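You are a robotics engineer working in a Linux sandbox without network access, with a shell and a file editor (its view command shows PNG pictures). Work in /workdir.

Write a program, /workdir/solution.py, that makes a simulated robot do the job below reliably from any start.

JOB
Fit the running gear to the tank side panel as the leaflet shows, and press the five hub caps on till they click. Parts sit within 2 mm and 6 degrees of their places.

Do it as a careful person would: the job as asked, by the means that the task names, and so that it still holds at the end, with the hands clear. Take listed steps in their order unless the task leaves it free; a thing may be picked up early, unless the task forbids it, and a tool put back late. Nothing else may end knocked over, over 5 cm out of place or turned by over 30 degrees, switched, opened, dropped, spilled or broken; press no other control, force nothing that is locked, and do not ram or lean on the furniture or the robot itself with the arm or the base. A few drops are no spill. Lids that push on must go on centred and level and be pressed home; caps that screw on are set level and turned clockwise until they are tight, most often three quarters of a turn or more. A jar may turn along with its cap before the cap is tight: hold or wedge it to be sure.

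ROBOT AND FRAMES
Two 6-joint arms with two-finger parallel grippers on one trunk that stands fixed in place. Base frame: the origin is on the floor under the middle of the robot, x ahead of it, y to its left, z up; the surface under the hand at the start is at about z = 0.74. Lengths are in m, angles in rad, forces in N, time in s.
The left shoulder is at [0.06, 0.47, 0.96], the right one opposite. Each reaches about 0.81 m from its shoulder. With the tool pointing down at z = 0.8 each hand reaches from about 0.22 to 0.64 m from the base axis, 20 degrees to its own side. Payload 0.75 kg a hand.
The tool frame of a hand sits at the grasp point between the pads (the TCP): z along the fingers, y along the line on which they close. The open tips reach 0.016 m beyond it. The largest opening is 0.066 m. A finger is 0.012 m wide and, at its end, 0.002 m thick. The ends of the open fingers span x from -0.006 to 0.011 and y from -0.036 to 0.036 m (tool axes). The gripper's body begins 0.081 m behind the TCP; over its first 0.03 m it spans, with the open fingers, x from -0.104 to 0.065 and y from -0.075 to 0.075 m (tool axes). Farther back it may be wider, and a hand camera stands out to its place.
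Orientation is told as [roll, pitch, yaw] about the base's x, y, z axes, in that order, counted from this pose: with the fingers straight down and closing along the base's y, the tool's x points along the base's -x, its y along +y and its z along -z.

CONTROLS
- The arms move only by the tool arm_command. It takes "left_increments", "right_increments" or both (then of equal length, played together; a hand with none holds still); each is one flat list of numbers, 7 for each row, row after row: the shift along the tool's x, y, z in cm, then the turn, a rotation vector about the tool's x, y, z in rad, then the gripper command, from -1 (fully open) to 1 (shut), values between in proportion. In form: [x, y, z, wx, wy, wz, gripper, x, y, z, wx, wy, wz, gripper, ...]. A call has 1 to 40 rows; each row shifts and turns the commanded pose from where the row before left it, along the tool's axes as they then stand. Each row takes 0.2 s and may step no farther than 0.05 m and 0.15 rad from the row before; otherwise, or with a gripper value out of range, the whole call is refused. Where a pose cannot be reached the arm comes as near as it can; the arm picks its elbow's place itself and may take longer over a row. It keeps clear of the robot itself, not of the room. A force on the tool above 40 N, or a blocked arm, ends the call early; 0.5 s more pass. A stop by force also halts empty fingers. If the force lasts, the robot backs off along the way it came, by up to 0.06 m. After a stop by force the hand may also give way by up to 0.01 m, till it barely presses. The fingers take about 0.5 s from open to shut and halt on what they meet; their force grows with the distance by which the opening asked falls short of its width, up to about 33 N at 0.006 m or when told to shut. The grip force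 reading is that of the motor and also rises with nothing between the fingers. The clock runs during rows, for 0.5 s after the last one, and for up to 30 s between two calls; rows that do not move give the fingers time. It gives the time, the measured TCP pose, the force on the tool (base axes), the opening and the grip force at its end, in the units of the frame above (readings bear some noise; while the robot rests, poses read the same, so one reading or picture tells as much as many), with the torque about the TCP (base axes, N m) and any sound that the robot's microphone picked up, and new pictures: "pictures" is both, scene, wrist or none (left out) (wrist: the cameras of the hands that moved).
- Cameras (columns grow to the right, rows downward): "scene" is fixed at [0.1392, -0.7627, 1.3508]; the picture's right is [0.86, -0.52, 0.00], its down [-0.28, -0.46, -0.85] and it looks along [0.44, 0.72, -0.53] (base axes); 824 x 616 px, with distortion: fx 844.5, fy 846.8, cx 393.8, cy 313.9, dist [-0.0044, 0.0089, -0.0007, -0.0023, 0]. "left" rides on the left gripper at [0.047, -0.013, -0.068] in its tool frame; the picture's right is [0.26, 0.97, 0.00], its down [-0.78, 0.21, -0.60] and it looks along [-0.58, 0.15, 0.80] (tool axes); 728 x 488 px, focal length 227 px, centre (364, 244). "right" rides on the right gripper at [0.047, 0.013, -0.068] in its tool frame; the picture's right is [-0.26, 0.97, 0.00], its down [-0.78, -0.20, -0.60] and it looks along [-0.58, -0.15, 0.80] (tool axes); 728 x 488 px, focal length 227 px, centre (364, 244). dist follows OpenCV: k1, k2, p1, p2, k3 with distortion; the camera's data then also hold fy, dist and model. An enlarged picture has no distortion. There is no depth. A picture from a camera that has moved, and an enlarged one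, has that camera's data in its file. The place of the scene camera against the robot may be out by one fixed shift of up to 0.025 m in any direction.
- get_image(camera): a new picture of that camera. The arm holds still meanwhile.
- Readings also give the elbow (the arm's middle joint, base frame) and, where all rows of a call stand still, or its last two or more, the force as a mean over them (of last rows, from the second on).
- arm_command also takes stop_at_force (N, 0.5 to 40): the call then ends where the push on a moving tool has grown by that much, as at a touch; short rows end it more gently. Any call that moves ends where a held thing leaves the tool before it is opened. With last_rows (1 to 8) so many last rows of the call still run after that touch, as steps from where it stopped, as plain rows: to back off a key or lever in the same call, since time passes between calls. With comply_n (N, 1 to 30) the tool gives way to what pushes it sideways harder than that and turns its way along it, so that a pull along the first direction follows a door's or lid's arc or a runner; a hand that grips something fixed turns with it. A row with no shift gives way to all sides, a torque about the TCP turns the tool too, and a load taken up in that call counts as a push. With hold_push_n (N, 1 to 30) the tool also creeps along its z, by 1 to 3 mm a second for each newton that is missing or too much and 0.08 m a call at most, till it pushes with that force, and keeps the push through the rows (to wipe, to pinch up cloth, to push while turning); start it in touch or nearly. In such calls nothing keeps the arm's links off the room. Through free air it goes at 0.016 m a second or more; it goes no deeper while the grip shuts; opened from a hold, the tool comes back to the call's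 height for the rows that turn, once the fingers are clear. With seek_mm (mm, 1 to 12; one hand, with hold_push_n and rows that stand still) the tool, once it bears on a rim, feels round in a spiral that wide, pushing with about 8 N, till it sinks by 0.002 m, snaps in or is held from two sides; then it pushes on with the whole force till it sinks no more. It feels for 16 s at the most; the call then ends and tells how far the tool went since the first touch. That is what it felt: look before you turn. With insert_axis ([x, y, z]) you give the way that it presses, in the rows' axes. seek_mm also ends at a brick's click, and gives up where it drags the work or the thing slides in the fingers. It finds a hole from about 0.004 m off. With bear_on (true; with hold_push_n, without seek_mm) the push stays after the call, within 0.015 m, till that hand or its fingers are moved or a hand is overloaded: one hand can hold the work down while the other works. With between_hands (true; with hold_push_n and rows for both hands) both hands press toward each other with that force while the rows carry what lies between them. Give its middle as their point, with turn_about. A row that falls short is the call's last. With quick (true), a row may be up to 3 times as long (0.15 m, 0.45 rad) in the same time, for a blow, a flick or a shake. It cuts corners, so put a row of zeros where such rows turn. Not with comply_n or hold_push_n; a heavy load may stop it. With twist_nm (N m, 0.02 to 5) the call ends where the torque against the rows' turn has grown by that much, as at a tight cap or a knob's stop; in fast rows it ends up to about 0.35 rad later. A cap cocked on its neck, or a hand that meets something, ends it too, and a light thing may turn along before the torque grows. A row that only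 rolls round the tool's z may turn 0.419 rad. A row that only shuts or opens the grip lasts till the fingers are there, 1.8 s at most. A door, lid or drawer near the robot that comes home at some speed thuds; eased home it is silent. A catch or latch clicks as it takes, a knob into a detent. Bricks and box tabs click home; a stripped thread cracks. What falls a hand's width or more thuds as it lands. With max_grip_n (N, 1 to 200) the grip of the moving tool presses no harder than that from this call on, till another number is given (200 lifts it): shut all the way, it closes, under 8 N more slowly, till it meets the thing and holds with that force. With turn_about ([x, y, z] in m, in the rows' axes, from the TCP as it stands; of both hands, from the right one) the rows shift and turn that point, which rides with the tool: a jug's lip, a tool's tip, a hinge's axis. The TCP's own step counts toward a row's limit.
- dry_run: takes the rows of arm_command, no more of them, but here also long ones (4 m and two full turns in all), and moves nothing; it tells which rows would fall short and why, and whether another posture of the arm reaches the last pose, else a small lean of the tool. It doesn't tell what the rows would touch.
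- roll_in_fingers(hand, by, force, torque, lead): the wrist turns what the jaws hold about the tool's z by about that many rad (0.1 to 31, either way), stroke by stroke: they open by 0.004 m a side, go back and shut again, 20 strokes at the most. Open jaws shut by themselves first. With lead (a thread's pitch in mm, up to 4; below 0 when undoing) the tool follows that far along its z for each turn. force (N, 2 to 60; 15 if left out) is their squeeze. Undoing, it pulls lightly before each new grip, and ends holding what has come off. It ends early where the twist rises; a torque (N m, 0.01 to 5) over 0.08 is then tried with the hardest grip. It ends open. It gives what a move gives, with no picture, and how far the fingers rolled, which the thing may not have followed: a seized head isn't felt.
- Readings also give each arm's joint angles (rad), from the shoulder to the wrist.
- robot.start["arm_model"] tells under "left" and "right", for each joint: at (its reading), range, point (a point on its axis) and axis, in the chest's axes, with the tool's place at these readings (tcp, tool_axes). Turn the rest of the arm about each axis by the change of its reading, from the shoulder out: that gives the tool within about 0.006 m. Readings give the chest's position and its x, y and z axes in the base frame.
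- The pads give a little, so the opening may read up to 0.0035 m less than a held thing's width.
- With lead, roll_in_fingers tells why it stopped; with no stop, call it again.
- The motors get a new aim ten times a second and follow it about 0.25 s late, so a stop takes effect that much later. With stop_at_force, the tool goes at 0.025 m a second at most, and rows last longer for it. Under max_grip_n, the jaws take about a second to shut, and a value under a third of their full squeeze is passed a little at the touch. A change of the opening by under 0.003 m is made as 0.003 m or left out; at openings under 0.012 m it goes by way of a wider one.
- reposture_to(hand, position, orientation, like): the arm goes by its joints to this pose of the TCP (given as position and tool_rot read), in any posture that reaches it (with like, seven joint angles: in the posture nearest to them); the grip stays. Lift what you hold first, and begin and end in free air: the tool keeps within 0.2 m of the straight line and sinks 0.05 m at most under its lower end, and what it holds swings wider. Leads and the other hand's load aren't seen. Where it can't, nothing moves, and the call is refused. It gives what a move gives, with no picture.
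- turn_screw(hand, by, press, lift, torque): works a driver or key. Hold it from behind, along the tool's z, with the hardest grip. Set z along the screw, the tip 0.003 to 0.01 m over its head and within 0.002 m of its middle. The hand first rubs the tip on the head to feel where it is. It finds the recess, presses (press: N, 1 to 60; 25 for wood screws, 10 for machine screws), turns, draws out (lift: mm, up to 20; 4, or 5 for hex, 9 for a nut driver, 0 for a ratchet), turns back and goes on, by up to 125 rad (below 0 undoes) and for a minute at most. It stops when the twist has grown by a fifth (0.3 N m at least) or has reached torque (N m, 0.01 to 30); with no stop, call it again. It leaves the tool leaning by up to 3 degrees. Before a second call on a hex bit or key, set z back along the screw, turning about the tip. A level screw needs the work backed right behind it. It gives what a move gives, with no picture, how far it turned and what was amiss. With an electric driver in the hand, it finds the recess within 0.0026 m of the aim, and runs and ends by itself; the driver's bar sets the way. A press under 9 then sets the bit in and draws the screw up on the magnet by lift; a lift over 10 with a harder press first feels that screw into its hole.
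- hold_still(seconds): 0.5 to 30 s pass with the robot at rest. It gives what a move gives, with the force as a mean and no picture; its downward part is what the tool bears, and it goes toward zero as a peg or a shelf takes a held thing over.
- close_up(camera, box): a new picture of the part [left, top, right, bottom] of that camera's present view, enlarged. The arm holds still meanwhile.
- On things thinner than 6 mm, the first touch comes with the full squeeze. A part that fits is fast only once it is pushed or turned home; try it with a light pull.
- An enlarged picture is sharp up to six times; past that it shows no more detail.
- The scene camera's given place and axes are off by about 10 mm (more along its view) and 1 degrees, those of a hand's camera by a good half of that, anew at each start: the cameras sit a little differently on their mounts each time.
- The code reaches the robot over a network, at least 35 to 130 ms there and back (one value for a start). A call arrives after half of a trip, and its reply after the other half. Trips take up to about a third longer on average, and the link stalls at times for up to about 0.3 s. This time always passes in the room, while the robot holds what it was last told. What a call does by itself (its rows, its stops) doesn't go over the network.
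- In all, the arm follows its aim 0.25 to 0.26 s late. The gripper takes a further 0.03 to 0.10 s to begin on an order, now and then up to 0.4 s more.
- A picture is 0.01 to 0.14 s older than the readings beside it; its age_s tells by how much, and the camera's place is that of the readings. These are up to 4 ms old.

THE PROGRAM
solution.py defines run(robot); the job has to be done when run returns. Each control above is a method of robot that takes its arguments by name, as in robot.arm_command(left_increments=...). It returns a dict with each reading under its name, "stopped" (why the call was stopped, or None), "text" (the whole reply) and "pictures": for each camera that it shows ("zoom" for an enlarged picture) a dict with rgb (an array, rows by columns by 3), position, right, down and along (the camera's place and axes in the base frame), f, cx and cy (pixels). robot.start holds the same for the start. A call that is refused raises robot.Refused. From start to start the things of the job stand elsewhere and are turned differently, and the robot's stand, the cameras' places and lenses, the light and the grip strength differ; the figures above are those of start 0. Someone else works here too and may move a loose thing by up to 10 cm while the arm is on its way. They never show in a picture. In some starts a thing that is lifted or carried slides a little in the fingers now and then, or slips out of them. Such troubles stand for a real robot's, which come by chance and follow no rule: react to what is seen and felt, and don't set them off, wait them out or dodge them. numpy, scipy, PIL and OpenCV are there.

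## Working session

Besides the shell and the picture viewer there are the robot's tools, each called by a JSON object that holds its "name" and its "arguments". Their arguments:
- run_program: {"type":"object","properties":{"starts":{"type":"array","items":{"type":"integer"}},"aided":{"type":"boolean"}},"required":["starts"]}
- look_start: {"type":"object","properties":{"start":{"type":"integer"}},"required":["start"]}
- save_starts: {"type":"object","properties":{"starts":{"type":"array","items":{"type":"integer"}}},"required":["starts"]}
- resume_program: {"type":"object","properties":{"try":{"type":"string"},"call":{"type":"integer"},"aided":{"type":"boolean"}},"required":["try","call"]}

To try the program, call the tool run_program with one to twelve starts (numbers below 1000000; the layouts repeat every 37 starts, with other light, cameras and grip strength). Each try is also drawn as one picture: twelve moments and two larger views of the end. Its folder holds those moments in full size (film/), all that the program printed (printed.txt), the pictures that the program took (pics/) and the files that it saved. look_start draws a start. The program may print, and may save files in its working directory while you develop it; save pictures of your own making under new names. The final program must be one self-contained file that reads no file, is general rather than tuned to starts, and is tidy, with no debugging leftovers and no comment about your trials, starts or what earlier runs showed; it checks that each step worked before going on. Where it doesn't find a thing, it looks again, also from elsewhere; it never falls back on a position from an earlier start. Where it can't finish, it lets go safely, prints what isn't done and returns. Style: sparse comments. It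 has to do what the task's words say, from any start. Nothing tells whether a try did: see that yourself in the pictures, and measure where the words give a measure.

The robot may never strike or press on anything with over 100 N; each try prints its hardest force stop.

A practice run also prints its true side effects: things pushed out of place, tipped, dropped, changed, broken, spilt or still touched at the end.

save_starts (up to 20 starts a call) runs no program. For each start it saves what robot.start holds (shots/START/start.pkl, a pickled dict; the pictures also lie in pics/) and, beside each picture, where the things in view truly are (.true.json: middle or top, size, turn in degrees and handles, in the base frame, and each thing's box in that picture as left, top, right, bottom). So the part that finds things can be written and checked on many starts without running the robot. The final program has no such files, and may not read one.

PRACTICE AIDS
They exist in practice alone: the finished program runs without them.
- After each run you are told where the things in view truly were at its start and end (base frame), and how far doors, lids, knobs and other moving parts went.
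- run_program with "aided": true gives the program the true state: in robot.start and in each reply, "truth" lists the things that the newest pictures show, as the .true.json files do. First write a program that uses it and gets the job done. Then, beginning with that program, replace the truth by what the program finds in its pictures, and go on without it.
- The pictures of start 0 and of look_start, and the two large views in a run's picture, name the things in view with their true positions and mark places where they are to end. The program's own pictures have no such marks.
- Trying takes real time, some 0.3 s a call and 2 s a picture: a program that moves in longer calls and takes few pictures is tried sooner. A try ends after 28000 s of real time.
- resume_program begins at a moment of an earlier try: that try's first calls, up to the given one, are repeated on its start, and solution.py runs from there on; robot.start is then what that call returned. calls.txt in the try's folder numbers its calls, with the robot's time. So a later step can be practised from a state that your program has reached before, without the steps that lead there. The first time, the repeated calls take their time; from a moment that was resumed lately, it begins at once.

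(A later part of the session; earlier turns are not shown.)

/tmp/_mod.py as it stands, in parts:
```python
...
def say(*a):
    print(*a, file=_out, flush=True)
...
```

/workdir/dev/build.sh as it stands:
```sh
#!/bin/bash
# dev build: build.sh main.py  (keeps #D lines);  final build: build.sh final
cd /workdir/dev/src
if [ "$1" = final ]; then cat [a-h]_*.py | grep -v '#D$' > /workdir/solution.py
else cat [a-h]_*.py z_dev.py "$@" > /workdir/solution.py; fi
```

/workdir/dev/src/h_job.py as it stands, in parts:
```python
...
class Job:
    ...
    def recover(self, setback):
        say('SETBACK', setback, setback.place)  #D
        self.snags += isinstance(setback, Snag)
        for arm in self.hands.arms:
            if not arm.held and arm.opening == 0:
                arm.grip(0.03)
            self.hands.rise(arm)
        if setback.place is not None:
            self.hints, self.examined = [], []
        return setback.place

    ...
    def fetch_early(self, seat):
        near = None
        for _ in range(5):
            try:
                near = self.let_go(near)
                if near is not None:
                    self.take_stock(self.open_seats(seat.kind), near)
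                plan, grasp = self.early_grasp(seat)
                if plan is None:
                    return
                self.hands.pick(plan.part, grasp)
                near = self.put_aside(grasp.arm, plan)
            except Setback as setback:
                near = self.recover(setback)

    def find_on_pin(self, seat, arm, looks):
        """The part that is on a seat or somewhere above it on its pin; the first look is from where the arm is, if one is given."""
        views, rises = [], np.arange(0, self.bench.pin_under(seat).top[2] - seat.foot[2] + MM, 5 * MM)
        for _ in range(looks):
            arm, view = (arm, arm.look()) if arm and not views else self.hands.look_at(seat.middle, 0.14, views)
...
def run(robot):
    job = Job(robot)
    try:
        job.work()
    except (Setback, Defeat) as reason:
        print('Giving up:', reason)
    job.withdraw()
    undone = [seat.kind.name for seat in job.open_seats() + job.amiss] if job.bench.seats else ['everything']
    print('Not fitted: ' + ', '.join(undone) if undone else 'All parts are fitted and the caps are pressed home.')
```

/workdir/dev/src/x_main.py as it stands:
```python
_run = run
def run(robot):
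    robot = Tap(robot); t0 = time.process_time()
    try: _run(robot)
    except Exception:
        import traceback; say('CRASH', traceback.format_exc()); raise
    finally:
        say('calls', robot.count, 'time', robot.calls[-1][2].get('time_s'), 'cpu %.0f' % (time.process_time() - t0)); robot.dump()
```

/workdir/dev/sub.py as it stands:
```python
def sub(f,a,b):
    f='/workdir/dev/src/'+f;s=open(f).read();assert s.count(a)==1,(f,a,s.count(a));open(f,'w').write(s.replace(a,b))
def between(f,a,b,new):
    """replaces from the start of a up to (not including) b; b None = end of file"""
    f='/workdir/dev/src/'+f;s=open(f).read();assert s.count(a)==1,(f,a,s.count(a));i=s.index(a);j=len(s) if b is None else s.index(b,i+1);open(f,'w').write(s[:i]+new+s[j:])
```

View /workdir/runs/033_start152/film.png

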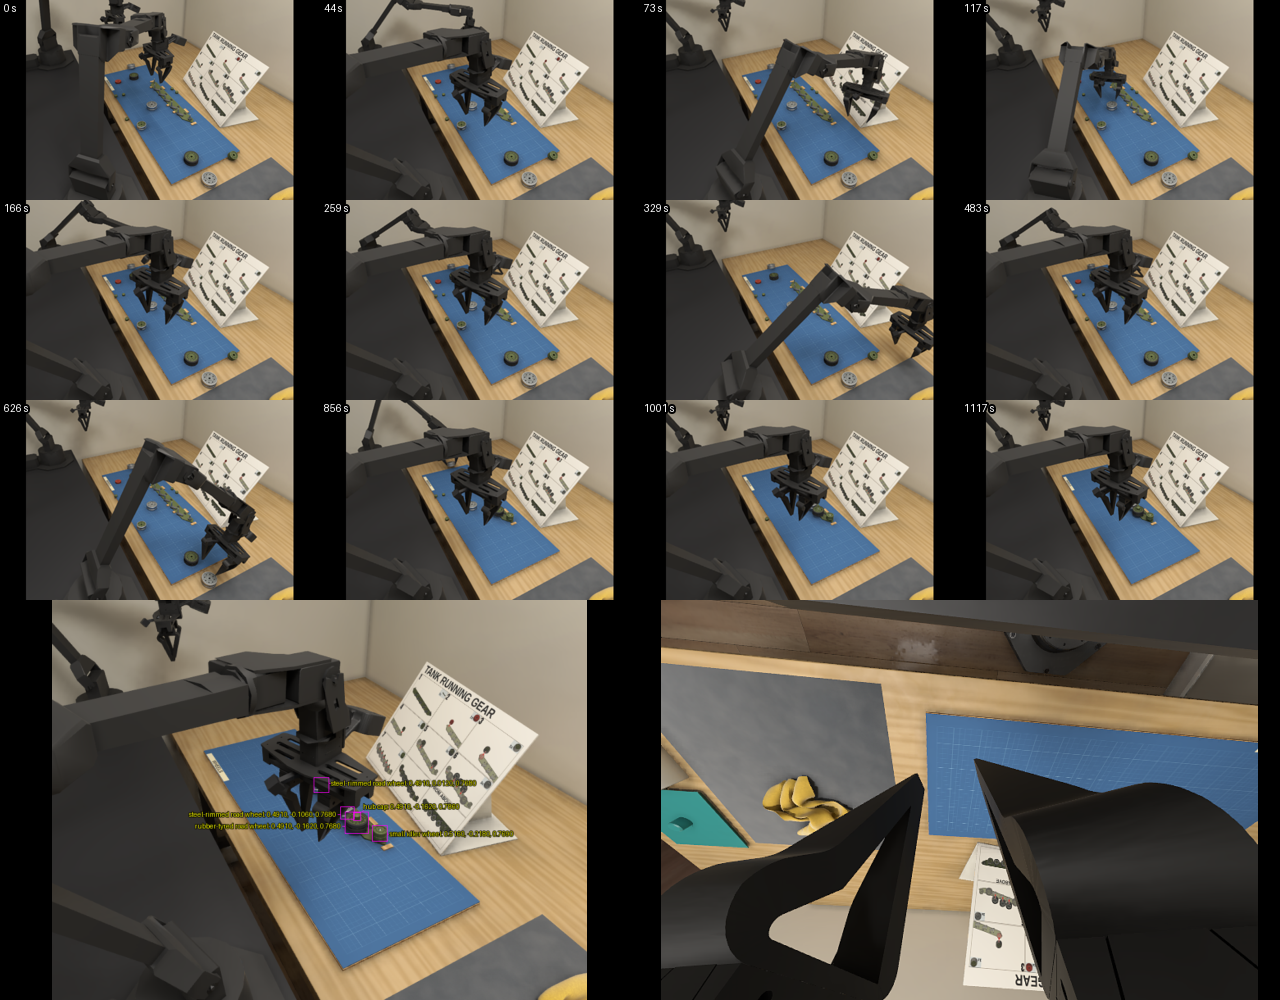

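```bash
cd /workdir/runs/033_start152; ls; ls film; ls pics | tail -8; tail -12 calls.txt | cut -c1-200; wc -l calls.txt
```

```text
calls.txt
film
film.png
pics
printed.txt
solution.py
00_0s.png
01_44s.png
02_73s.png
03_117s.png
04_166s.png
05_259s.png
06_329s.png
07_483s.png
08_626s.png
09_856s.png
10_1001s.png
11_1117s.png
725_right.json
725_right.png
726_zoom.json
726_zoom.png
731_right.json
731_right.png
732_zoom.json
732_zoom.png
671 1104.8 s arm_command
672 1104.9 s get_image
673 1105.0 s close_up
674 1106.4 s arm_command
675 1106.4 s get_image
676 1106.5 s close_up
677 1109.7 s arm_command
678 1111.5 s arm_command
679 1112.8 s arm_command
680 1112.9 s get_image
681 1113.0 s close_up
682 1117.4 s arm_command
682 calls.txt
```

```bash
cd /workdir/runs/033_start152; ls pics | grep png | tail -40 | tr '\n' ' '; python3 - <<'EOF'
from PIL import Image
import glob,re
fs=sorted(glob.glob('pics/*_left.png'),key=lambda f:int(re.findall(r'(\d+)_',f)[-1]))
zs=sorted(glob.glob('pics/*_zoom.png'),key=lambda f:int(re.findall(r'(\d+)_',f)[-1]))
print(fs[-1],zs[-1])
n=int(re.findall(r'(\d+)_',fs[-1])[-1])
ims=[Image.open(f).convert('RGB') for f in (fs[-1],'pics/%03d_zoom.png'%(n+1),'pics/731_right.png','pics/732_zoom.png')]
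W=Image.new('RGB',(1456,976))
for i,im in enumerate(ims): W.paste(im.resize((728,488)),((i%2)*728,(i//2)*488))
W.save('/tmp/m.png')
EOF
```

```text
664_right.png 666_right.png 668_right.png 672_right.png 673_zoom.png 675_right.png 676_zoom.png 678_right.png 679_zoom.png 681_right.png 682_zoom.png 684_right.png 685_zoom.png 687_right.png 688_zoom.png 690_right.png 691_zoom.png 695_right.png 696_zoom.png 698_right.png 699_zoom.png 701_right.png 702_zoom.png 704_right.png 705_zoom.png 707_right.png 710_right.png 711_zoom.png 713_right.png 714_zoom.png 716_right.png 717_zoom.png 719_right.png 720_zoom.png 722_right.png 723_zoom.png 725_right.png 726_zoom.png 731_right.png 732_zoom.png pics/648_left.png pics/732_zoom.png
```

View /tmp/m.png

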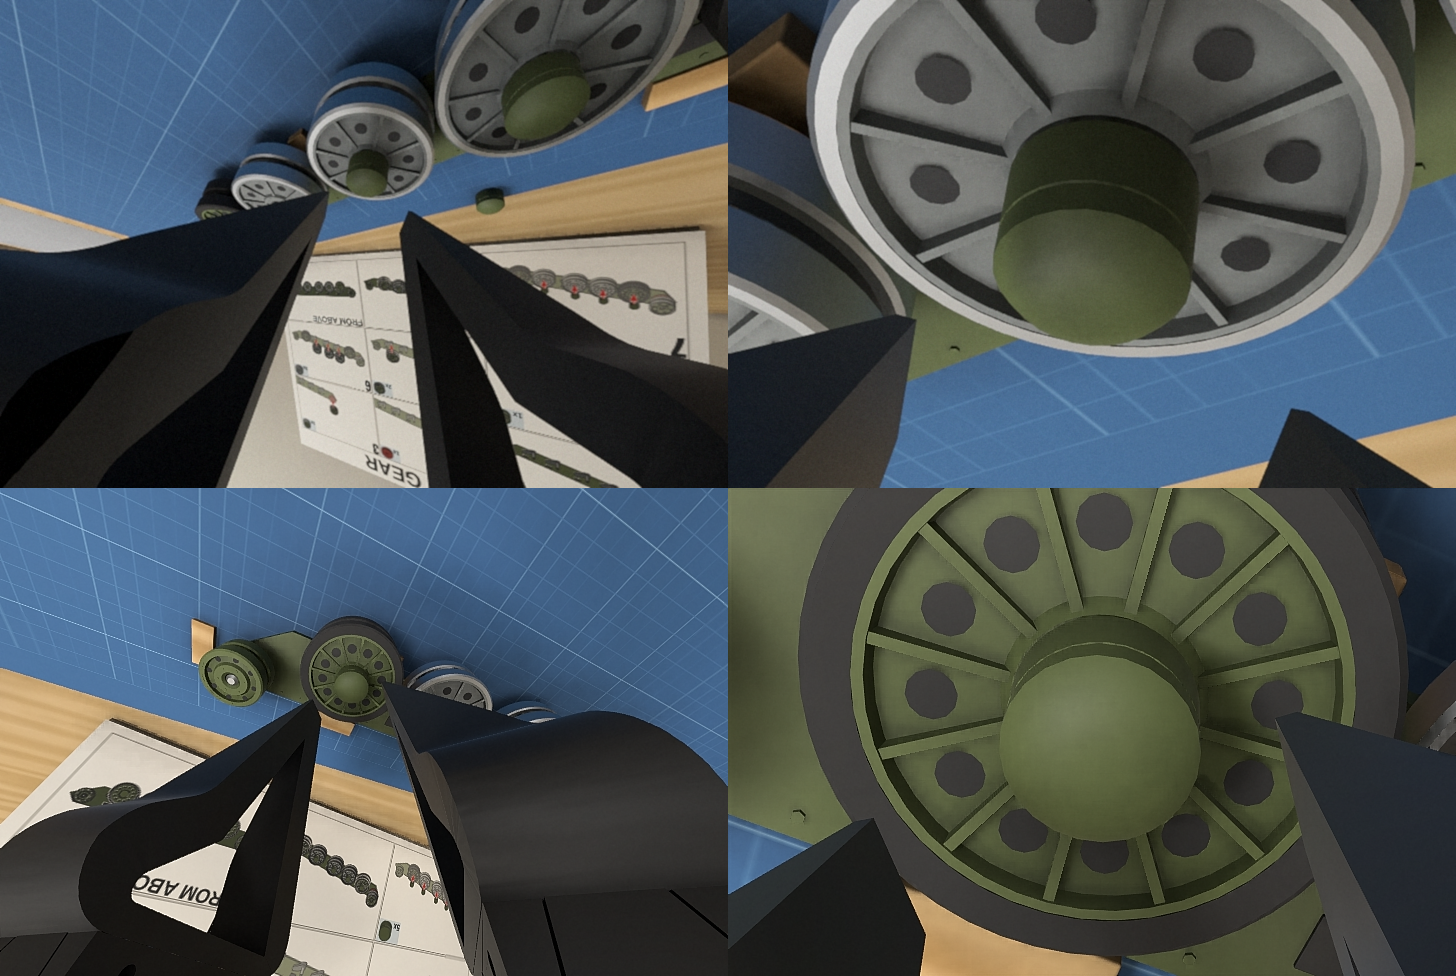

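```bash
cd /workdir/runs/033_start152; python3 - <<'EOF'
from PIL import Image, ImageDraw
import glob,re
fs=sorted(glob.glob('pics/*_left.png'),key=lambda f:int(re.findall(r'(\d+)_',f)[-1]))
fs=[f for f in fs if 520<int(re.findall(r'(\d+)_',f)[-1])<620]
fs=fs[::max(1,len(fs)//15)][:16]
W=Image.new('RGB',(1456,976))
for i,f in enumerate(fs):
    im=Image.open(f).convert('RGB').resize((364,244)); ImageDraw.Draw(im).text((4,4),f,fill='yellow'); W.paste(im,((i%4)*364,(i//4)*244))
W.save('/tmp/m.png')
EOF
```

```text
(no output)
```

View /tmp/m.png

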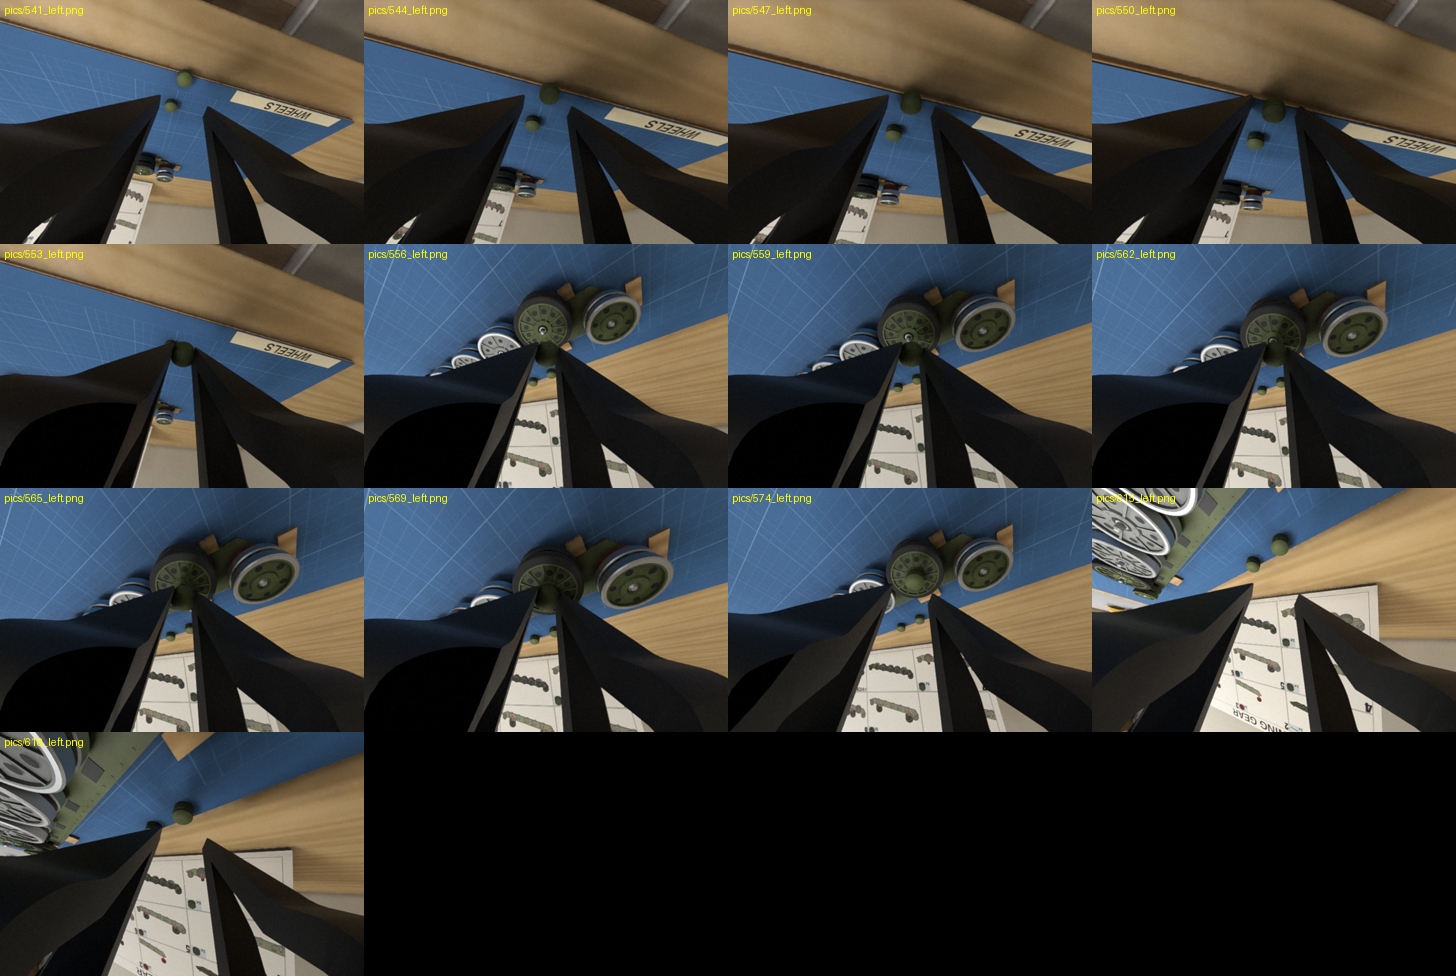

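```bash
cd /workdir/dev; cp ../solution.py final_033.py; cat > /tmp/e2.py <<'EOF'
import sys; sys.path.insert(0,'/workdir/dev')
from sub import *
sub('h_job.py', """        say('SETBACK', setback, setback.place)  #D
""", """        print('Setback:', setback)
        say('SETBACK', setback, setback.place)  #D
""")
sub('h_job.py', """                return
            except Setback as setback:
                self.recover(setback)

    def work""", """                return
            except Setback as setback:
                self.recover(setback)
            except Defeat as reason:
                print('Giving up:', reason)

    def work""")
sub('h_job.py', "except (Setback, Defeat) as reason:", "except (Setback, Defeat, robot.Refused) as reason:")
EOF
python3 /tmp/e2.py; ./build.sh x_main.py; python3 lint.py
```

```text
undefined self top
once: ['__getattr__']
lines 1885 longest 140
```

{"name": "run_program", "arguments": {"starts": [162,163,164,165,166,167,168,169,170,171,172,173]}}

```text
start 162: the program ran to its end; ended at 942 s after 692 calls; force stops 0; side effects: none; picture: runs/034_start162/film.png
truly, at the start (base frame, m): rubber-tyred road wheel middle [0.482, -0.401, 0.759], turned 96.0 degrees; steel-rimmed road wheel middle [0.34, 0.254, 0.759], turned -49.0 degrees; steel-rimmed road wheel middle [0.365, -0.316, 0.759], turned -79.0 degrees; steel-rimmed road wheel middle [0.455, 0.213, 0.759], turned -113.0 degrees; rubber-tyred road wheel middle [0.552, 0.328, 0.759], turned 28.0 degrees; final drive cover middle [0.588, 0.173, 0.752], turned 179.0 degrees; drive wheel middle [0.39, -0.018, 0.758], turned -176.0 degrees; small idler wheel middle [0.562, -0.384, 0.758], turned -156.0 degrees; hub cap middle [0.451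, -0.045, 0.754], turned -33.0 degrees; hub cap middle [0.456, 0.013, 0.754], turned 32.0 degrees; hub cap middle [0.277, -0.162, 0.749], turned 59.0 degrees; hub cap middle [0.398, 0.061, 0.754], turned -83.0 degrees; hub cap middle [0.271, 0.151, 0.748], turned -78.0 degrees; wheels project board middle [0.435, -0.05, 0.746], turned -90.0 degrees; tank side panel middle [0.507, -0.05, 0.766], turned -90.0 degrees
truly, at the end (base frame, m): rubber-tyred road wheel middle [0.492, -0.162, 0.768], turned 158.0 degrees; steel-rimmed road wheel middle [0.491, 0.012, 0.768], turned -146.0 degrees; steel-rimmed road wheel middle [0.492, -0.107, 0.768], turned -21.0 degrees; steel-rimmed road wheel middle [0.491, -0.042, 0.768], turned 168.0 degrees; rubber-tyred road wheel middle [0.491, 0.065, 0.768], turned -31.0 degrees; final drive cover middle [0.515, 0.118, 0.757], turned 90.0 degrees; drive wheel middle [0.515, 0.118, 0.772], turned -160.0 degrees; small idler wheel middle [0.516, -0.219, 0.769], turned -136.0 degrees; hub cap middle [0.491, -0.106, 0.786], turned -4.0 degrees; hub cap middle [0.491, -0.042, 0.786], turned 64.0 degrees; hub cap middle [0.491, -0.162, 0.786], turned 174.0 degrees; hub cap middle [0.491, 0.012, 0.786], turned -78.0 degrees; hub cap middle [0.491, 0.066, 0.786], turned 104.0 degrees
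All parts are fitted and the caps are pressed home.

start 163: the program ran to its end; ended at 1017 s after 821 calls; force stops 0; side effects: none; picture: runs/034_start163/film.png
truly, at the start (base frame, m): rubber-tyred road wheel middle [0.567, -0.376, 0.759], turned 18.0 degrees; steel-rimmed road wheel middle [0.424, 0.183, 0.759], turned 16.0 degrees; steel-rimmed road wheel middle [0.372, -0.306, 0.759], turned 28.0 degrees; steel-rimmed road wheel middle [0.514, 0.337, 0.759], turned 104.0 degrees; rubber-tyred road wheel middle [0.379, -0.216, 0.759], turned 177.0 degrees; final drive cover middle [0.374, 0.272, 0.753], turned 66.0 degrees; drive wheel middle [0.579, -0.198, 0.758], turned -5.0 degrees; small idler wheel middle [0.565, -0.286, 0.758], turned -13.0 degrees; hub cap middle [0.432, -0.196, 0.754], turned 41.0 degrees; hub cap middle [0.299, -0.037, 0.754], turned -161.0 degrees; hub cap middle [0.377, -0.094, 0.754], turned 81.0 degrees; hub cap middle [0.421, -0.118, 0.754], turned -154.0 degrees; hub cap middle [0.615, -0.015, 0.746], turned -42.0 degrees; wheels project board middle [0.435, -0.05, 0.746], turned -90.0 degrees; tank side panel middle [0.507, -0.05, 0.766], turned -90.0 degrees
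truly, at the end (base frame, m): rubber-tyred road wheel middle [0.492, -0.162, 0.768], turned 72.0 degrees; steel-rimmed road wheel middle [0.491, -0.042, 0.768], turned 33.0 degrees; steel-rimmed road wheel middle [0.491, -0.106, 0.768], turned 71.0 degrees; steel-rimmed road wheel middle [0.491, 0.012, 0.768], turned 5.0 degrees; rubber-tyred road wheel middle [0.491, 0.066, 0.768], turned 87.0 degrees; final drive cover middle [0.515, 0.118, 0.757], turned 56.0 degrees; drive wheel middle [0.514, 0.118, 0.772], turned 47.0 degrees; small idler wheel middle [0.516, -0.218, 0.769], turned 0.0 degrees; hub cap middle [0.491, -0.106, 0.786], turned 44.0 degrees; hub cap middle [0.491, 0.066, 0.786], turned -151.0 degrees; hub cap middle [0.491, 0.012, 0.786], turned 96.0 degrees; hub cap middle [0.491, -0.042, 0.786], turned -153.0 degrees; hub cap middle [0.492, -0.162, 0.786], turned 150.0 degrees
Setback: the part does not go on its pin
Setback: the part does not go on its pin
All parts are fitted and the caps are pressed home.

start 164: the program ran to its end; ended at 817 s after 646 calls; force stops 0; side effects: none; picture: runs/034_start164/film.png
truly, at the start (base frame, m): rubber-tyred road wheel middle [0.559, -0.215, 0.759], turned -11.0 degrees; steel-rimmed road wheel middle [0.331, 0.209, 0.759], turned 7.0 degrees; steel-rimmed road wheel middle [0.388, -0.283, 0.759], turned -54.0 degrees; steel-rimmed road wheel middle [0.337, 0.325, 0.759], turned 21.0 degrees; rubber-tyred road wheel middle [0.455, 0.461, 0.757], turned 118.0 degrees; final drive cover middle [0.433, 0.334, 0.753], turned 102.0 degrees; drive wheel middle [0.321, -0.171, 0.758], turned 43.0 degrees; small idler wheel middle [0.438, -0.17, 0.758], turned -129.0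 degrees; hub cap middle [0.269, 0.181, 0.748], turned 57.0 degrees; hub cap middle [0.565, -0.109, 0.754], turned 120.0 degrees; hub cap middle [0.428, -0.036, 0.754], turned -84.0 degrees; hub cap middle [0.353, -0.078, 0.754], turned 104.0 degrees; hub cap middle [0.297, 0.085, 0.754], turned -88.0 degrees; wheels project board middle [0.435, 0.05, 0.746], turned -90.0 degrees; tank side panel middle [0.507, 0.05, 0.766], turned -90.0 degrees
truly, at the end (base frame, m): rubber-tyred road wheel middle [0.491, -0.063, 0.768], turned 31.0 degrees; steel-rimmed road wheel middle [0.491, 0.057, 0.768], turned -23.0 degrees; steel-rimmed road wheel middle [0.491, -0.007, 0.768], turned -81.0 degrees; steel-rimmed road wheel middle [0.491, 0.111, 0.768], turned -25.0 degrees; rubber-tyred road wheel middle [0.491, 0.165, 0.768], turned -15.0 degrees; final drive cover middle [0.515, 0.217, 0.757], turned 93.0 degrees; drive wheel middle [0.514, 0.218, 0.772], turned 137.0 degrees; small idler wheel middle [0.516, -0.119, 0.769], turned -126.0 degrees; hub cap middle [0.491, 0.166, 0.786], turned 28.0 degrees; hub cap middle [0.491, -0.062, 0.786], turned 124.0 degrees; hub cap middle [0.491, 0.058, 0.786], turned -74.0 degrees; hub cap middle [0.491, -0.006, 0.786], turned 120.0 degrees; hub cap middle [0.491, 0.112, 0.786], turned -62.0 degrees; duster middle [0.531, -0.612, 0.756], its own corners [[0.473, -0.676, 0.741], [0.433, -0.604, 0.743], [0.617, -0.594, 0.741], [0.597, -0.681, 0.741]], 27% lying open
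All parts are fitted and the caps are pressed home.

start 165: the program ran to its end; ended at 829 s after 647 calls; force stops 0; side effects: none; picture: runs/034_start165/film.png
truly, at the start (base frame, m): rubber-tyred road wheel middle [0.623, -0.264, 0.759], turned 70.0 degrees; steel-rimmed road wheel middle [0.319, 0.215, 0.756], turned 148.0 degrees; steel-rimmed road wheel middle [0.411, -0.295, 0.759], turned 89.0 degrees; steel-rimmed road wheel middle [0.44, 0.224, 0.759], turned -80.0 degrees; rubber-tyred road wheel middle [0.48, 0.009, 0.759], turned 2.0 degrees; final drive cover middle [0.513, 0.307, 0.753], turned -105.0 degrees; drive wheel middle [0.467, -0.109, 0.758], turned 75.0 degrees; small idler wheel middle [0.518, -0.393, 0.758], turned -138.0 degrees; hub cap middle [0.397, 0.318, 0.754], turned 90.0 degrees; hub cap middle [0.355, 0.134, 0.754], turned 77.0 degrees; hub cap middle [0.574, 0.267, 0.754], turned 13.0 degrees; hub cap middle [0.458, 0.274, 0.754], turned 0.0 degrees; hub cap middle [0.445, -0.052, 0.754], turned -101.0 degrees; wheels project board middle [0.485, 0.0, 0.746], turned -90.0 degrees; tank side panel middle [0.557, 0.0, 0.766], turned -90.0 degrees
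truly, at the end (base frame, m): rubber-tyred road wheel middle [0.542, -0.113, 0.768], turned 120.0 degrees; steel-rimmed road wheel middle [0.541, 0.008, 0.768], turned -105.0 degrees; steel-rimmed road wheel middle [0.542, -0.057, 0.768], turned -150.0 degrees; steel-rimmed road wheel middle [0.542, 0.062, 0.768], turned -180.0 degrees; rubber-tyred road wheel middle [0.541, 0.115, 0.768], turned -23.0 degrees; final drive cover middle [0.565, 0.168, 0.757], turned -117.0 degrees; drive wheel middle [0.565, 0.167, 0.772], turned 150.0 degrees; small idler wheel middle [0.566, -0.168, 0.769], turned -115.0 degrees; hub cap middle [0.541, 0.116, 0.786], turned 74.0 degrees; hub cap middle [0.541, -0.056, 0.786], turned 56.0 degrees; hub cap middle [0.541, 0.008, 0.786], turned -54.0 degrees; hub cap middle [0.541, 0.062, 0.786], turned -19.0 degrees; hub cap middle [0.541, -0.112, 0.786], turned -115.0 degrees
All parts are fitted and the caps are pressed home.

start 166: the program ran to its end; ended at 873 s after 692 calls; force stops 0; side effects: none; picture: runs/034_start166/film.png
truly, at the start (base frame, m): rubber-tyred road wheel middle [0.489, -0.37, 0.759], turned 21.0 degrees; steel-rimmed road wheel middle [0.34, 0.303, 0.759], turned 6.0 degrees; steel-rimmed road wheel middle [0.425, -0.48, 0.751], turned -48.0 degrees; steel-rimmed road wheel middle [0.347, 0.19, 0.759], turned -166.0 degrees; rubber-tyred road wheel middle [0.383, 0.042, 0.759], turned 28.0 degrees; final drive cover middle [0.515, 0.324, 0.753], turned 53.0 degrees; drive wheel middle [0.283, -0.122, 0.758], turned -58.0 degrees; small idler wheel middle [0.458, -0.295, 0.758], turned -115.0 degrees; hub cap middle [0.559, 0.098, 0.746], turned 100.0 degrees; hub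 cap middle [0.366, -0.107, 0.754], turned 6.0 degrees; hub cap middle [0.268, 0.043, 0.754], turned -74.0 degrees; hub cap middle [0.279, -0.345, 0.754], turned 60.0 degrees; hub cap middle [0.513, 0.057, 0.754], turned -54.0 degrees; wheels project board middle [0.385, -0.05, 0.746], turned -90.0 degrees; tank side panel middle [0.457, -0.05, 0.766], turned -90.0 degrees; wheels leaflet middle [0.688, -0.056, 0.873], turned -85.0 degrees
truly, at the end (base frame, m): rubber-tyred road wheel middle [0.441, -0.162, 0.768], turned 82.0 degrees; steel-rimmed road wheel middle [0.441, 0.012, 0.768], turned -125.0 degrees; steel-rimmed road wheel middle [0.441, -0.106, 0.768], turned 84.0 degrees; steel-rimmed road wheel middle [0.441, -0.043, 0.768], turned 104.0 degrees; rubber-tyred road wheel middle [0.441, 0.066, 0.768], turned 4.0 degrees; final drive cover middle [0.464, 0.118, 0.757], turned 31.0 degrees; drive wheel middle [0.464, 0.118, 0.772], turned -27.0 degrees; small idler wheel middle [0.466, -0.218, 0.769], turned -112.0 degrees; hub cap middle [0.441, 0.066, 0.786], turned 58.0 degrees; hub cap middle [0.441, -0.106, 0.786], turned 3.0 degrees; hub cap middle [0.441, -0.042, 0.786], turned -88.0 degrees; hub cap middle [0.441, -0.162, 0.786], turned 68.0 degrees; hub cap middle [0.441, 0.012, 0.786], turned -62.0 degrees
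All parts are fitted and the caps are pressed home.

start 167: the program ran to its end; ended at 908 s after 635 calls; force stops 0; side effects: none; picture: runs/034_start167/film.png
truly, at the start (base frame, m): rubber-tyred road wheel middle [0.675, -0.171, 0.759], turned 100.0 degrees; steel-rimmed road wheel middle [0.505, 0.436, 0.759], turned 170.0 degrees; steel-rimmed road wheel middle [0.543, -0.354, 0.758], turned 5.0 degrees; steel-rimmed road wheel middle [0.372, 0.215, 0.756], turned -80.0 degrees; rubber-tyred road wheel middle [0.526, 0.078, 0.759], turned 157.0 degrees; final drive cover middle [0.534, 0.214, 0.753], turned -72.0 degrees; drive wheel middle [0.375, -0.096, 0.755], turned 20.0 degrees; small idler wheel middle [0.579, -0.217, 0.758], turned -96.0 degrees; hub cap middle [0.666, -0.075, 0.754], turned -37.0 degrees; hub cap middle [0.432, -0.02, 0.754], turned 122.0 degrees; hub cap middle [0.529, -0.159, 0.754], turned -161.0 degrees; hub cap middle [0.563, 0.144, 0.754], turned 175.0 degrees; hub cap middle [0.371, 0.096, 0.746], turned -95.0 degrees; wheels project board middle [0.535, 0.05, 0.746], turned -90.0 degrees; tank side panel middle [0.607, 0.05, 0.766], turned -90.0 degrees
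truly, at the end (base frame, m): rubber-tyred road wheel middle [0.592, -0.062, 0.768], turned 90.0 degrees; steel-rimmed road wheel middle [0.591, 0.112, 0.768], turned -89.0 degrees; steel-rimmed road wheel middle [0.592, -0.006, 0.768], turned 137.0 degrees; steel-rimmed road wheel middle [0.591, 0.058, 0.768], turned 29.0 degrees; rubber-tyred road wheel middle [0.591, 0.166, 0.768], turned 109.0 degrees; final drive cover middle [0.615, 0.218, 0.757], turned -65.0 degrees; drive wheel middle [0.615, 0.218, 0.772], turned 25.0 degrees; small idler wheel middle [0.616, -0.118, 0.769], turned -92.0 degrees; hub cap middle [0.591, 0.058, 0.786], turned -49.0 degrees; hub cap middle [0.591, -0.006, 0.786], turned 72.0 degrees; hub cap middle [0.592, -0.062, 0.786], turned 155.0 degrees; hub cap middle [0.591, 0.166, 0.786], turned -164.0 degrees; hub cap middle [0.591, 0.112, 0.786], turned -125.0 degrees
All parts are fitted and the caps are pressed home.

start 168: the program ran to its end; ended at 866 s after 655 calls; force stops 0; side effects: none; picture: runs/034_start168/film.png
truly, at the start (base frame, m): rubber-tyred road wheel middle [0.598, -0.313, 0.756], turned 78.0 degrees; steel-rimmed road wheel middle [0.295, 0.056, 0.759], turned -174.0 degrees; steel-rimmed road wheel middle [0.504, -0.379, 0.759], turned -61.0 degrees; steel-rimmed road wheel middle [0.422, 0.087, 0.759], turned 25.0 degrees; rubber-tyred road wheel middle [0.569, 0.369, 0.759], turned -11.0 degrees; final drive cover middle [0.378, 0.317, 0.753], turned -76.0 degrees; drive wheel middle [0.315, -0.221, 0.758], turned 161.0 degrees; small idler wheel middle [0.397, -0.396, 0.758], turned -2.0 degrees; hub cap middle [0.394, 0.029, 0.754], turned -88.0 degrees; hub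 cap middle [0.599, 0.067, 0.746], turned -119.0 degrees; hub cap middle [0.353, -0.288, 0.754], turned 81.0 degrees; hub cap middle [0.576, -0.096, 0.754], turned -151.0 degrees; hub cap middle [0.366, -0.056, 0.754], turned 40.0 degrees; wheels project board middle [0.435, 0.0, 0.746], turned -90.0 degrees; tank side panel middle [0.507, 0.0, 0.766], turned -90.0 degrees
truly, at the end (base frame, m): rubber-tyred road wheel middle [0.491, -0.113, 0.768], turned 143.0 degrees; steel-rimmed road wheel middle [0.491, 0.008, 0.768], turned -166.0 degrees; steel-rimmed road wheel middle [0.492, -0.057, 0.768], turned -2.0 degrees; steel-rimmed road wheel middle [0.491, 0.062, 0.768], turned -7.0 degrees; rubber-tyred road wheel middle [0.491, 0.115, 0.768], turned -73.0 degrees; final drive cover middle [0.515, 0.168, 0.757], turned -85.0 degrees; drive wheel middle [0.515, 0.168, 0.772], turned -147.0 degrees; small idler wheel middle [0.517, -0.169, 0.769], turned 17.0 degrees; hub cap middle [0.491, 0.062, 0.786], turned -69.0 degrees; hub cap middle [0.491, 0.116, 0.786], turned -101.0 degrees; hub cap middle [0.491, -0.112, 0.786], turned 88.0 degrees; hub cap middle [0.491, -0.056, 0.786], turned -137.0 degrees; hub cap middle [0.491, 0.008, 0.786], turned 55.0 degrees
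All parts are fitted and the caps are pressed home.

start 169: the program ran to its end; ended at 1376 s after 766 calls; force stops 0; side effects: none; picture: runs/034_start169/film.png
truly, at the start (base frame, m): rubber-tyred road wheel middle [0.567, -0.317, 0.759], turned -82.0 degrees; steel-rimmed road wheel middle [0.535, 0.365, 0.756], turned 162.0 degrees; steel-rimmed road wheel middle [0.368, -0.336, 0.759], turned -5.0 degrees; steel-rimmed road wheel middle [0.346, 0.207, 0.759], turned 7.0 degrees; rubber-tyred road wheel middle [0.351, -0.175, 0.759], turned -16.0 degrees; final drive cover middle [0.435, 0.277, 0.753], turned 162.0 degrees; drive wheel middle [0.399, -0.098, 0.758], turned 122.0 degrees; small idler wheel middle [0.5, -0.458, 0.756], turned -102.0 degrees; hub cap middle [0.578, 0.198, 0.754], turned -172.0 degrees; hub cap middle [0.366, 0.284, 0.754], turned -33.0 degrees; hub cap middle [0.533, 0.182, 0.754], turned 53.0 degrees; hub cap middle [0.423, -0.01, 0.754], turned 107.0 degrees; hub cap middle [0.569, -0.158, 0.754], turned -150.0 degrees; wheels project board middle [0.435, -0.05, 0.746], turned -90.0 degrees; tank side panel middle [0.507, -0.05, 0.766], turned -90.0 degrees
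truly, at the end (base frame, m): rubber-tyred road wheel middle [0.491, -0.162, 0.768], turned -28.0 degrees; steel-rimmed road wheel middle [0.491, 0.012, 0.768], turned 2.0 degrees; steel-rimmed road wheel middle [0.491, -0.106, 0.768], turned 41.0 degrees; steel-rimmed road wheel middle [0.491, -0.042, 0.768], turned 55.0 degrees; rubber-tyred road wheel middle [0.492, 0.066, 0.768], turned -177.0 degrees; final drive cover middle [0.516, 0.119, 0.757], turned 153.0 degrees; drive wheel middle [0.515, 0.118, 0.772], turned 143.0 degrees; small idler wheel middle [0.516, -0.217, 0.769], turned -3.0 degrees; hub cap middle [0.491, 0.012, 0.786], turned 168.0 degrees; hub cap middle [0.492, 0.066, 0.786], turned -47.0 degrees; hub cap middle [0.491, -0.042, 0.786], turned 81.0 degrees; hub cap middle [0.491, -0.106, 0.786], turned 98.0 degrees; hub cap middle [0.491, -0.162, 0.786], turned -143.0 degrees
All parts are fitted and the caps are pressed home.

start 170: the program ran to its end; ended at 792 s after 640 calls; force stops 0; side effects: none; picture: runs/034_start170/film.png
truly, at the start (base frame, m): rubber-tyred road wheel middle [0.47, -0.31, 0.759], turned -121.0 degrees; steel-rimmed road wheel middle [0.624, 0.137, 0.759], turned 179.0 degrees; steel-rimmed road wheel middle [0.482, -0.412, 0.756], turned 85.0 degrees; steel-rimmed road wheel middle [0.616, 0.279, 0.759], turned -172.0 degrees; rubber-tyred road wheel middle [0.465, 0.369, 0.759], turned -66.0 degrees; final drive cover middle [0.619, 0.351, 0.753], turned 177.0 degrees; drive wheel middle [0.497, -0.1, 0.758], turned 90.0 degrees; small idler wheel middle [0.428, -0.24, 0.758], turned 150.0 degrees; hub cap middle [0.372, 0.024, 0.754], turned -128.0 degrees; hub cap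 middle [0.49, 0.033, 0.754], turned -14.0 degrees; hub cap middle [0.495, 0.101, 0.754], turned 130.0 degrees; hub cap middle [0.409, 0.042, 0.754], turned -112.0 degrees; hub cap middle [0.356, -0.194, 0.754], turned 123.0 degrees; wheels project board middle [0.485, 0.0, 0.746], turned -90.0 degrees; tank side panel middle [0.557, 0.0, 0.766], turned -90.0 degrees
truly, at the end (base frame, m): rubber-tyred road wheel middle [0.542, -0.112, 0.768], turned -81.0 degrees; steel-rimmed road wheel middle [0.541, 0.007, 0.768], turned 140.0 degrees; steel-rimmed road wheel middle [0.541, -0.056, 0.768], turned -115.0 degrees; steel-rimmed road wheel middle [0.541, 0.061, 0.768], turned 137.0 degrees; rubber-tyred road wheel middle [0.541, 0.116, 0.768], turned -126.0 degrees; final drive cover middle [0.565, 0.168, 0.757], turned 155.0 degrees; drive wheel middle [0.564, 0.168, 0.772], turned 40.0 degrees; small idler wheel middle [0.566, -0.168, 0.769], turned 152.0 degrees; hub cap middle [0.541, -0.056, 0.786], turned -150.0 degrees; hub cap middle [0.541, 0.008, 0.786], turned -7.0 degrees; hub cap middle [0.541, 0.116, 0.786], turned 102.0 degrees; hub cap middle [0.541, 0.062, 0.786], turned -103.0 degrees; hub cap middle [0.541, -0.112, 0.786], turned 114.0 degrees
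All parts are fitted and the caps are pressed home.

start 171: the program ran to its end; ended at 1021 s after 738 calls; force stops 0; side effects: none; picture: runs/034_start171/film.png
truly, at the start (base frame, m): rubber-tyred road wheel middle [0.522, -0.466, 0.756], turned -157.0 degrees; steel-rimmed road wheel middle [0.439, -0.018, 0.759], turned 176.0 degrees; steel-rimmed road wheel middle [0.421, -0.333, 0.759], turned 89.0 degrees; steel-rimmed road wheel middle [0.402, 0.068, 0.759], turned -144.0 degrees; rubber-tyred road wheel middle [0.505, 0.344, 0.759], turned 72.0 degrees; final drive cover middle [0.633, 0.051, 0.753], turned 98.0 degrees; drive wheel middle [0.467, -0.247, 0.758], turned 17.0 degrees; small idler wheel middle [0.481, -0.357, 0.758], turned -171.0 degrees; hub cap middle [0.645, -0.096, 0.746], turned 110.0 degrees; hub cap middle [0.387, 0.161, 0.754], turned 38.0 degrees; hub cap middle [0.323, 0.019, 0.746], turned -138.0 degrees; hub cap middle [0.508, 0.108, 0.754], turned 159.0 degrees; hub cap middle [0.363, -0.193, 0.754], turned -109.0 degrees; wheels project board middle [0.485, -0.05, 0.746], turned -90.0 degrees; tank side panel middle [0.557, -0.05, 0.766], turned -90.0 degrees
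truly, at the end (base frame, m): rubber-tyred road wheel middle [0.542, -0.163, 0.768], turned -32.0 degrees; steel-rimmed road wheel middle [0.541, -0.042, 0.768], turned -170.0 degrees; steel-rimmed road wheel middle [0.542, -0.106, 0.768], turned -161.0 degrees; steel-rimmed road wheel middle [0.541, 0.012, 0.768], turned -114.0 degrees; rubber-tyred road wheel middle [0.541, 0.065, 0.768], turned 20.0 degrees; final drive cover middle [0.565, 0.118, 0.757], turned 54.0 degrees; drive wheel middle [0.564, 0.117, 0.772], turned 58.0 degrees; small idler wheel middle [0.567, -0.218, 0.769], turned -158.0 degrees; hub cap middle [0.541, -0.106, 0.786], turned -157.0 degrees; hub cap middle [0.541, 0.066, 0.786], turned 45.0 degrees; hub cap middle [0.541, -0.042, 0.786], turned -97.0 degrees; hub cap middle [0.541, 0.012, 0.786], turned 155.0 degrees; hub cap middle [0.542, -0.162, 0.786], turned -121.0 degrees
All parts are fitted and the caps are pressed home.

start 172: the program ran to its end; ended at 1001 s after 704 calls; force stops 0; side effects: none; picture: runs/034_start172/film.png
truly, at the start (base frame, m): rubber-tyred road wheel middle [0.517, -0.471, 0.755], turned -177.0 degrees; steel-rimmed road wheel middle [0.518, -0.119, 0.759], turned 77.0 degrees; steel-rimmed road wheel middle [0.64, -0.449, 0.759], turned 123.0 degrees; steel-rimmed road wheel middle [0.639, 0.362, 0.756], turned -41.0 degrees; rubber-tyred road wheel middle [0.579, 0.179, 0.759], turned 178.0 degrees; final drive cover middle [0.544, 0.308, 0.753], turned 47.0 degrees; drive wheel middle [0.395, -0.214, 0.758], turned -117.0 degrees; small idler wheel middle [0.465, -0.329, 0.758], turned -90.0 degrees; hub cap middle [0.676, -0.089, 0.754], turned -180.0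 degrees; hub cap middle [0.54, 0.0, 0.754], turned 156.0 degrees; hub cap middle [0.649, 0.214, 0.754], turned 134.0 degrees; hub cap middle [0.401, -0.304, 0.754], turned -103.0 degrees; hub cap middle [0.411, 0.149, 0.754], turned -3.0 degrees; wheels project board middle [0.535, -0.05, 0.746], turned -90.0 degrees; tank side panel middle [0.608, -0.05, 0.766], turned -90.0 degrees
truly, at the end (base frame, m): rubber-tyred road wheel middle [0.591, -0.163, 0.768], turned -38.0 degrees; steel-rimmed road wheel middle [0.591, -0.042, 0.768], turned 56.0 degrees; steel-rimmed road wheel middle [0.591, -0.107, 0.768], turned -168.0 degrees; steel-rimmed road wheel middle [0.591, 0.012, 0.768], turned -157.0 degrees; rubber-tyred road wheel middle [0.591, 0.066, 0.768], turned -112.0 degrees; drive wheel middle [0.614, 0.118, 0.772], turned -81.0 degrees; small idler wheel middle [0.615, -0.218, 0.769], turned -135.0 degrees; hub cap middle [0.591, -0.042, 0.786], turned -174.0 degrees; hub cap middle [0.591, -0.106, 0.786], turned 139.0 degrees; hub cap middle [0.591, 0.066, 0.786], turned 116.0 degrees; hub cap middle [0.591, -0.162, 0.786], turned -101.0 degrees; hub cap middle [0.591, 0.012, 0.786], turned 84.0 degrees
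All parts are fitted and the caps are pressed home.

start 173: the program ran to its end; ended at 893 s after 703 calls; force stops 0; side effects: none; picture: runs/034_start173/film.png
truly, at the start (base frame, m): rubber-tyred road wheel middle [0.531, -0.319, 0.759], turned 11.0 degrees; steel-rimmed road wheel middle [0.564, 0.282, 0.759], turned 176.0 degrees; steel-rimmed road wheel middle [0.518, -0.209, 0.759], turned -90.0 degrees; steel-rimmed road wheel middle [0.404, 0.425, 0.759], turned -173.0 degrees; rubber-tyred road wheel middle [0.43, 0.214, 0.759], turned 127.0 degrees; final drive cover middle [0.571, 0.197, 0.753], turned 131.0 degrees; drive wheel middle [0.566, -0.142, 0.758], turned -3.0 degrees; small idler wheel middle [0.388, -0.347, 0.758], turned -64.0 degrees; hub cap middle [0.414, 0.063, 0.754], turned 163.0 degrees; hub cap middle [0.445, -0.075, 0.754], turned 137.0 degrees; hub cap middle [0.594, -0.002, 0.746], turned 179.0 degrees; hub cap middle [0.306, 0.09, 0.754], turned 52.0 degrees; hub cap middle [0.312, -0.213, 0.754], turned -76.0 degrees; wheels project board middle [0.435, 0.05, 0.746], turned -90.0 degrees; tank side panel middle [0.507, 0.05, 0.766], turned -90.0 degrees; wheels leaflet middle [0.746, -0.044, 0.873], turned -85.0 degrees
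truly, at the end (base frame, m): rubber-tyred road wheel middle [0.491, -0.062, 0.768], turned 58.0 degrees; steel-rimmed road wheel middle [0.491, 0.058, 0.768], turned 127.0 degrees; steel-rimmed road wheel middle [0.491, -0.006, 0.768], turned -51.0 degrees; steel-rimmed road wheel middle [0.491, 0.111, 0.768], turned 122.0 degrees; rubber-tyred road wheel middle [0.491, 0.165, 0.768], turned 97.0 degrees; final drive cover middle [0.515, 0.218, 0.757], turned 132.0 degrees; drive wheel middle [0.515, 0.218, 0.772], turned 54.0 degrees; small idler wheel middle [0.516, -0.118, 0.769], turned -46.0 degrees; hub cap middle [0.491, 0.058, 0.786], turned 168.0 degrees; hub cap middle [0.491, -0.006, 0.786], turned 145.0 degrees; hub cap middle [0.491, 0.166, 0.786], turned -116.0 degrees; hub cap middle [0.491, 0.112, 0.786], turned 72.0 degrees; hub cap middle [0.491, -0.062, 0.786], turned -72.0 degrees; duster middle [0.531, -0.612, 0.756], its own corners [[0.473, -0.676, 0.741], [0.433, -0.604, 0.743], [0.617, -0.594, 0.741], [0.597, -0.681, 0.741]], 27% lying open
All parts are fitted and the caps are pressed home.
```

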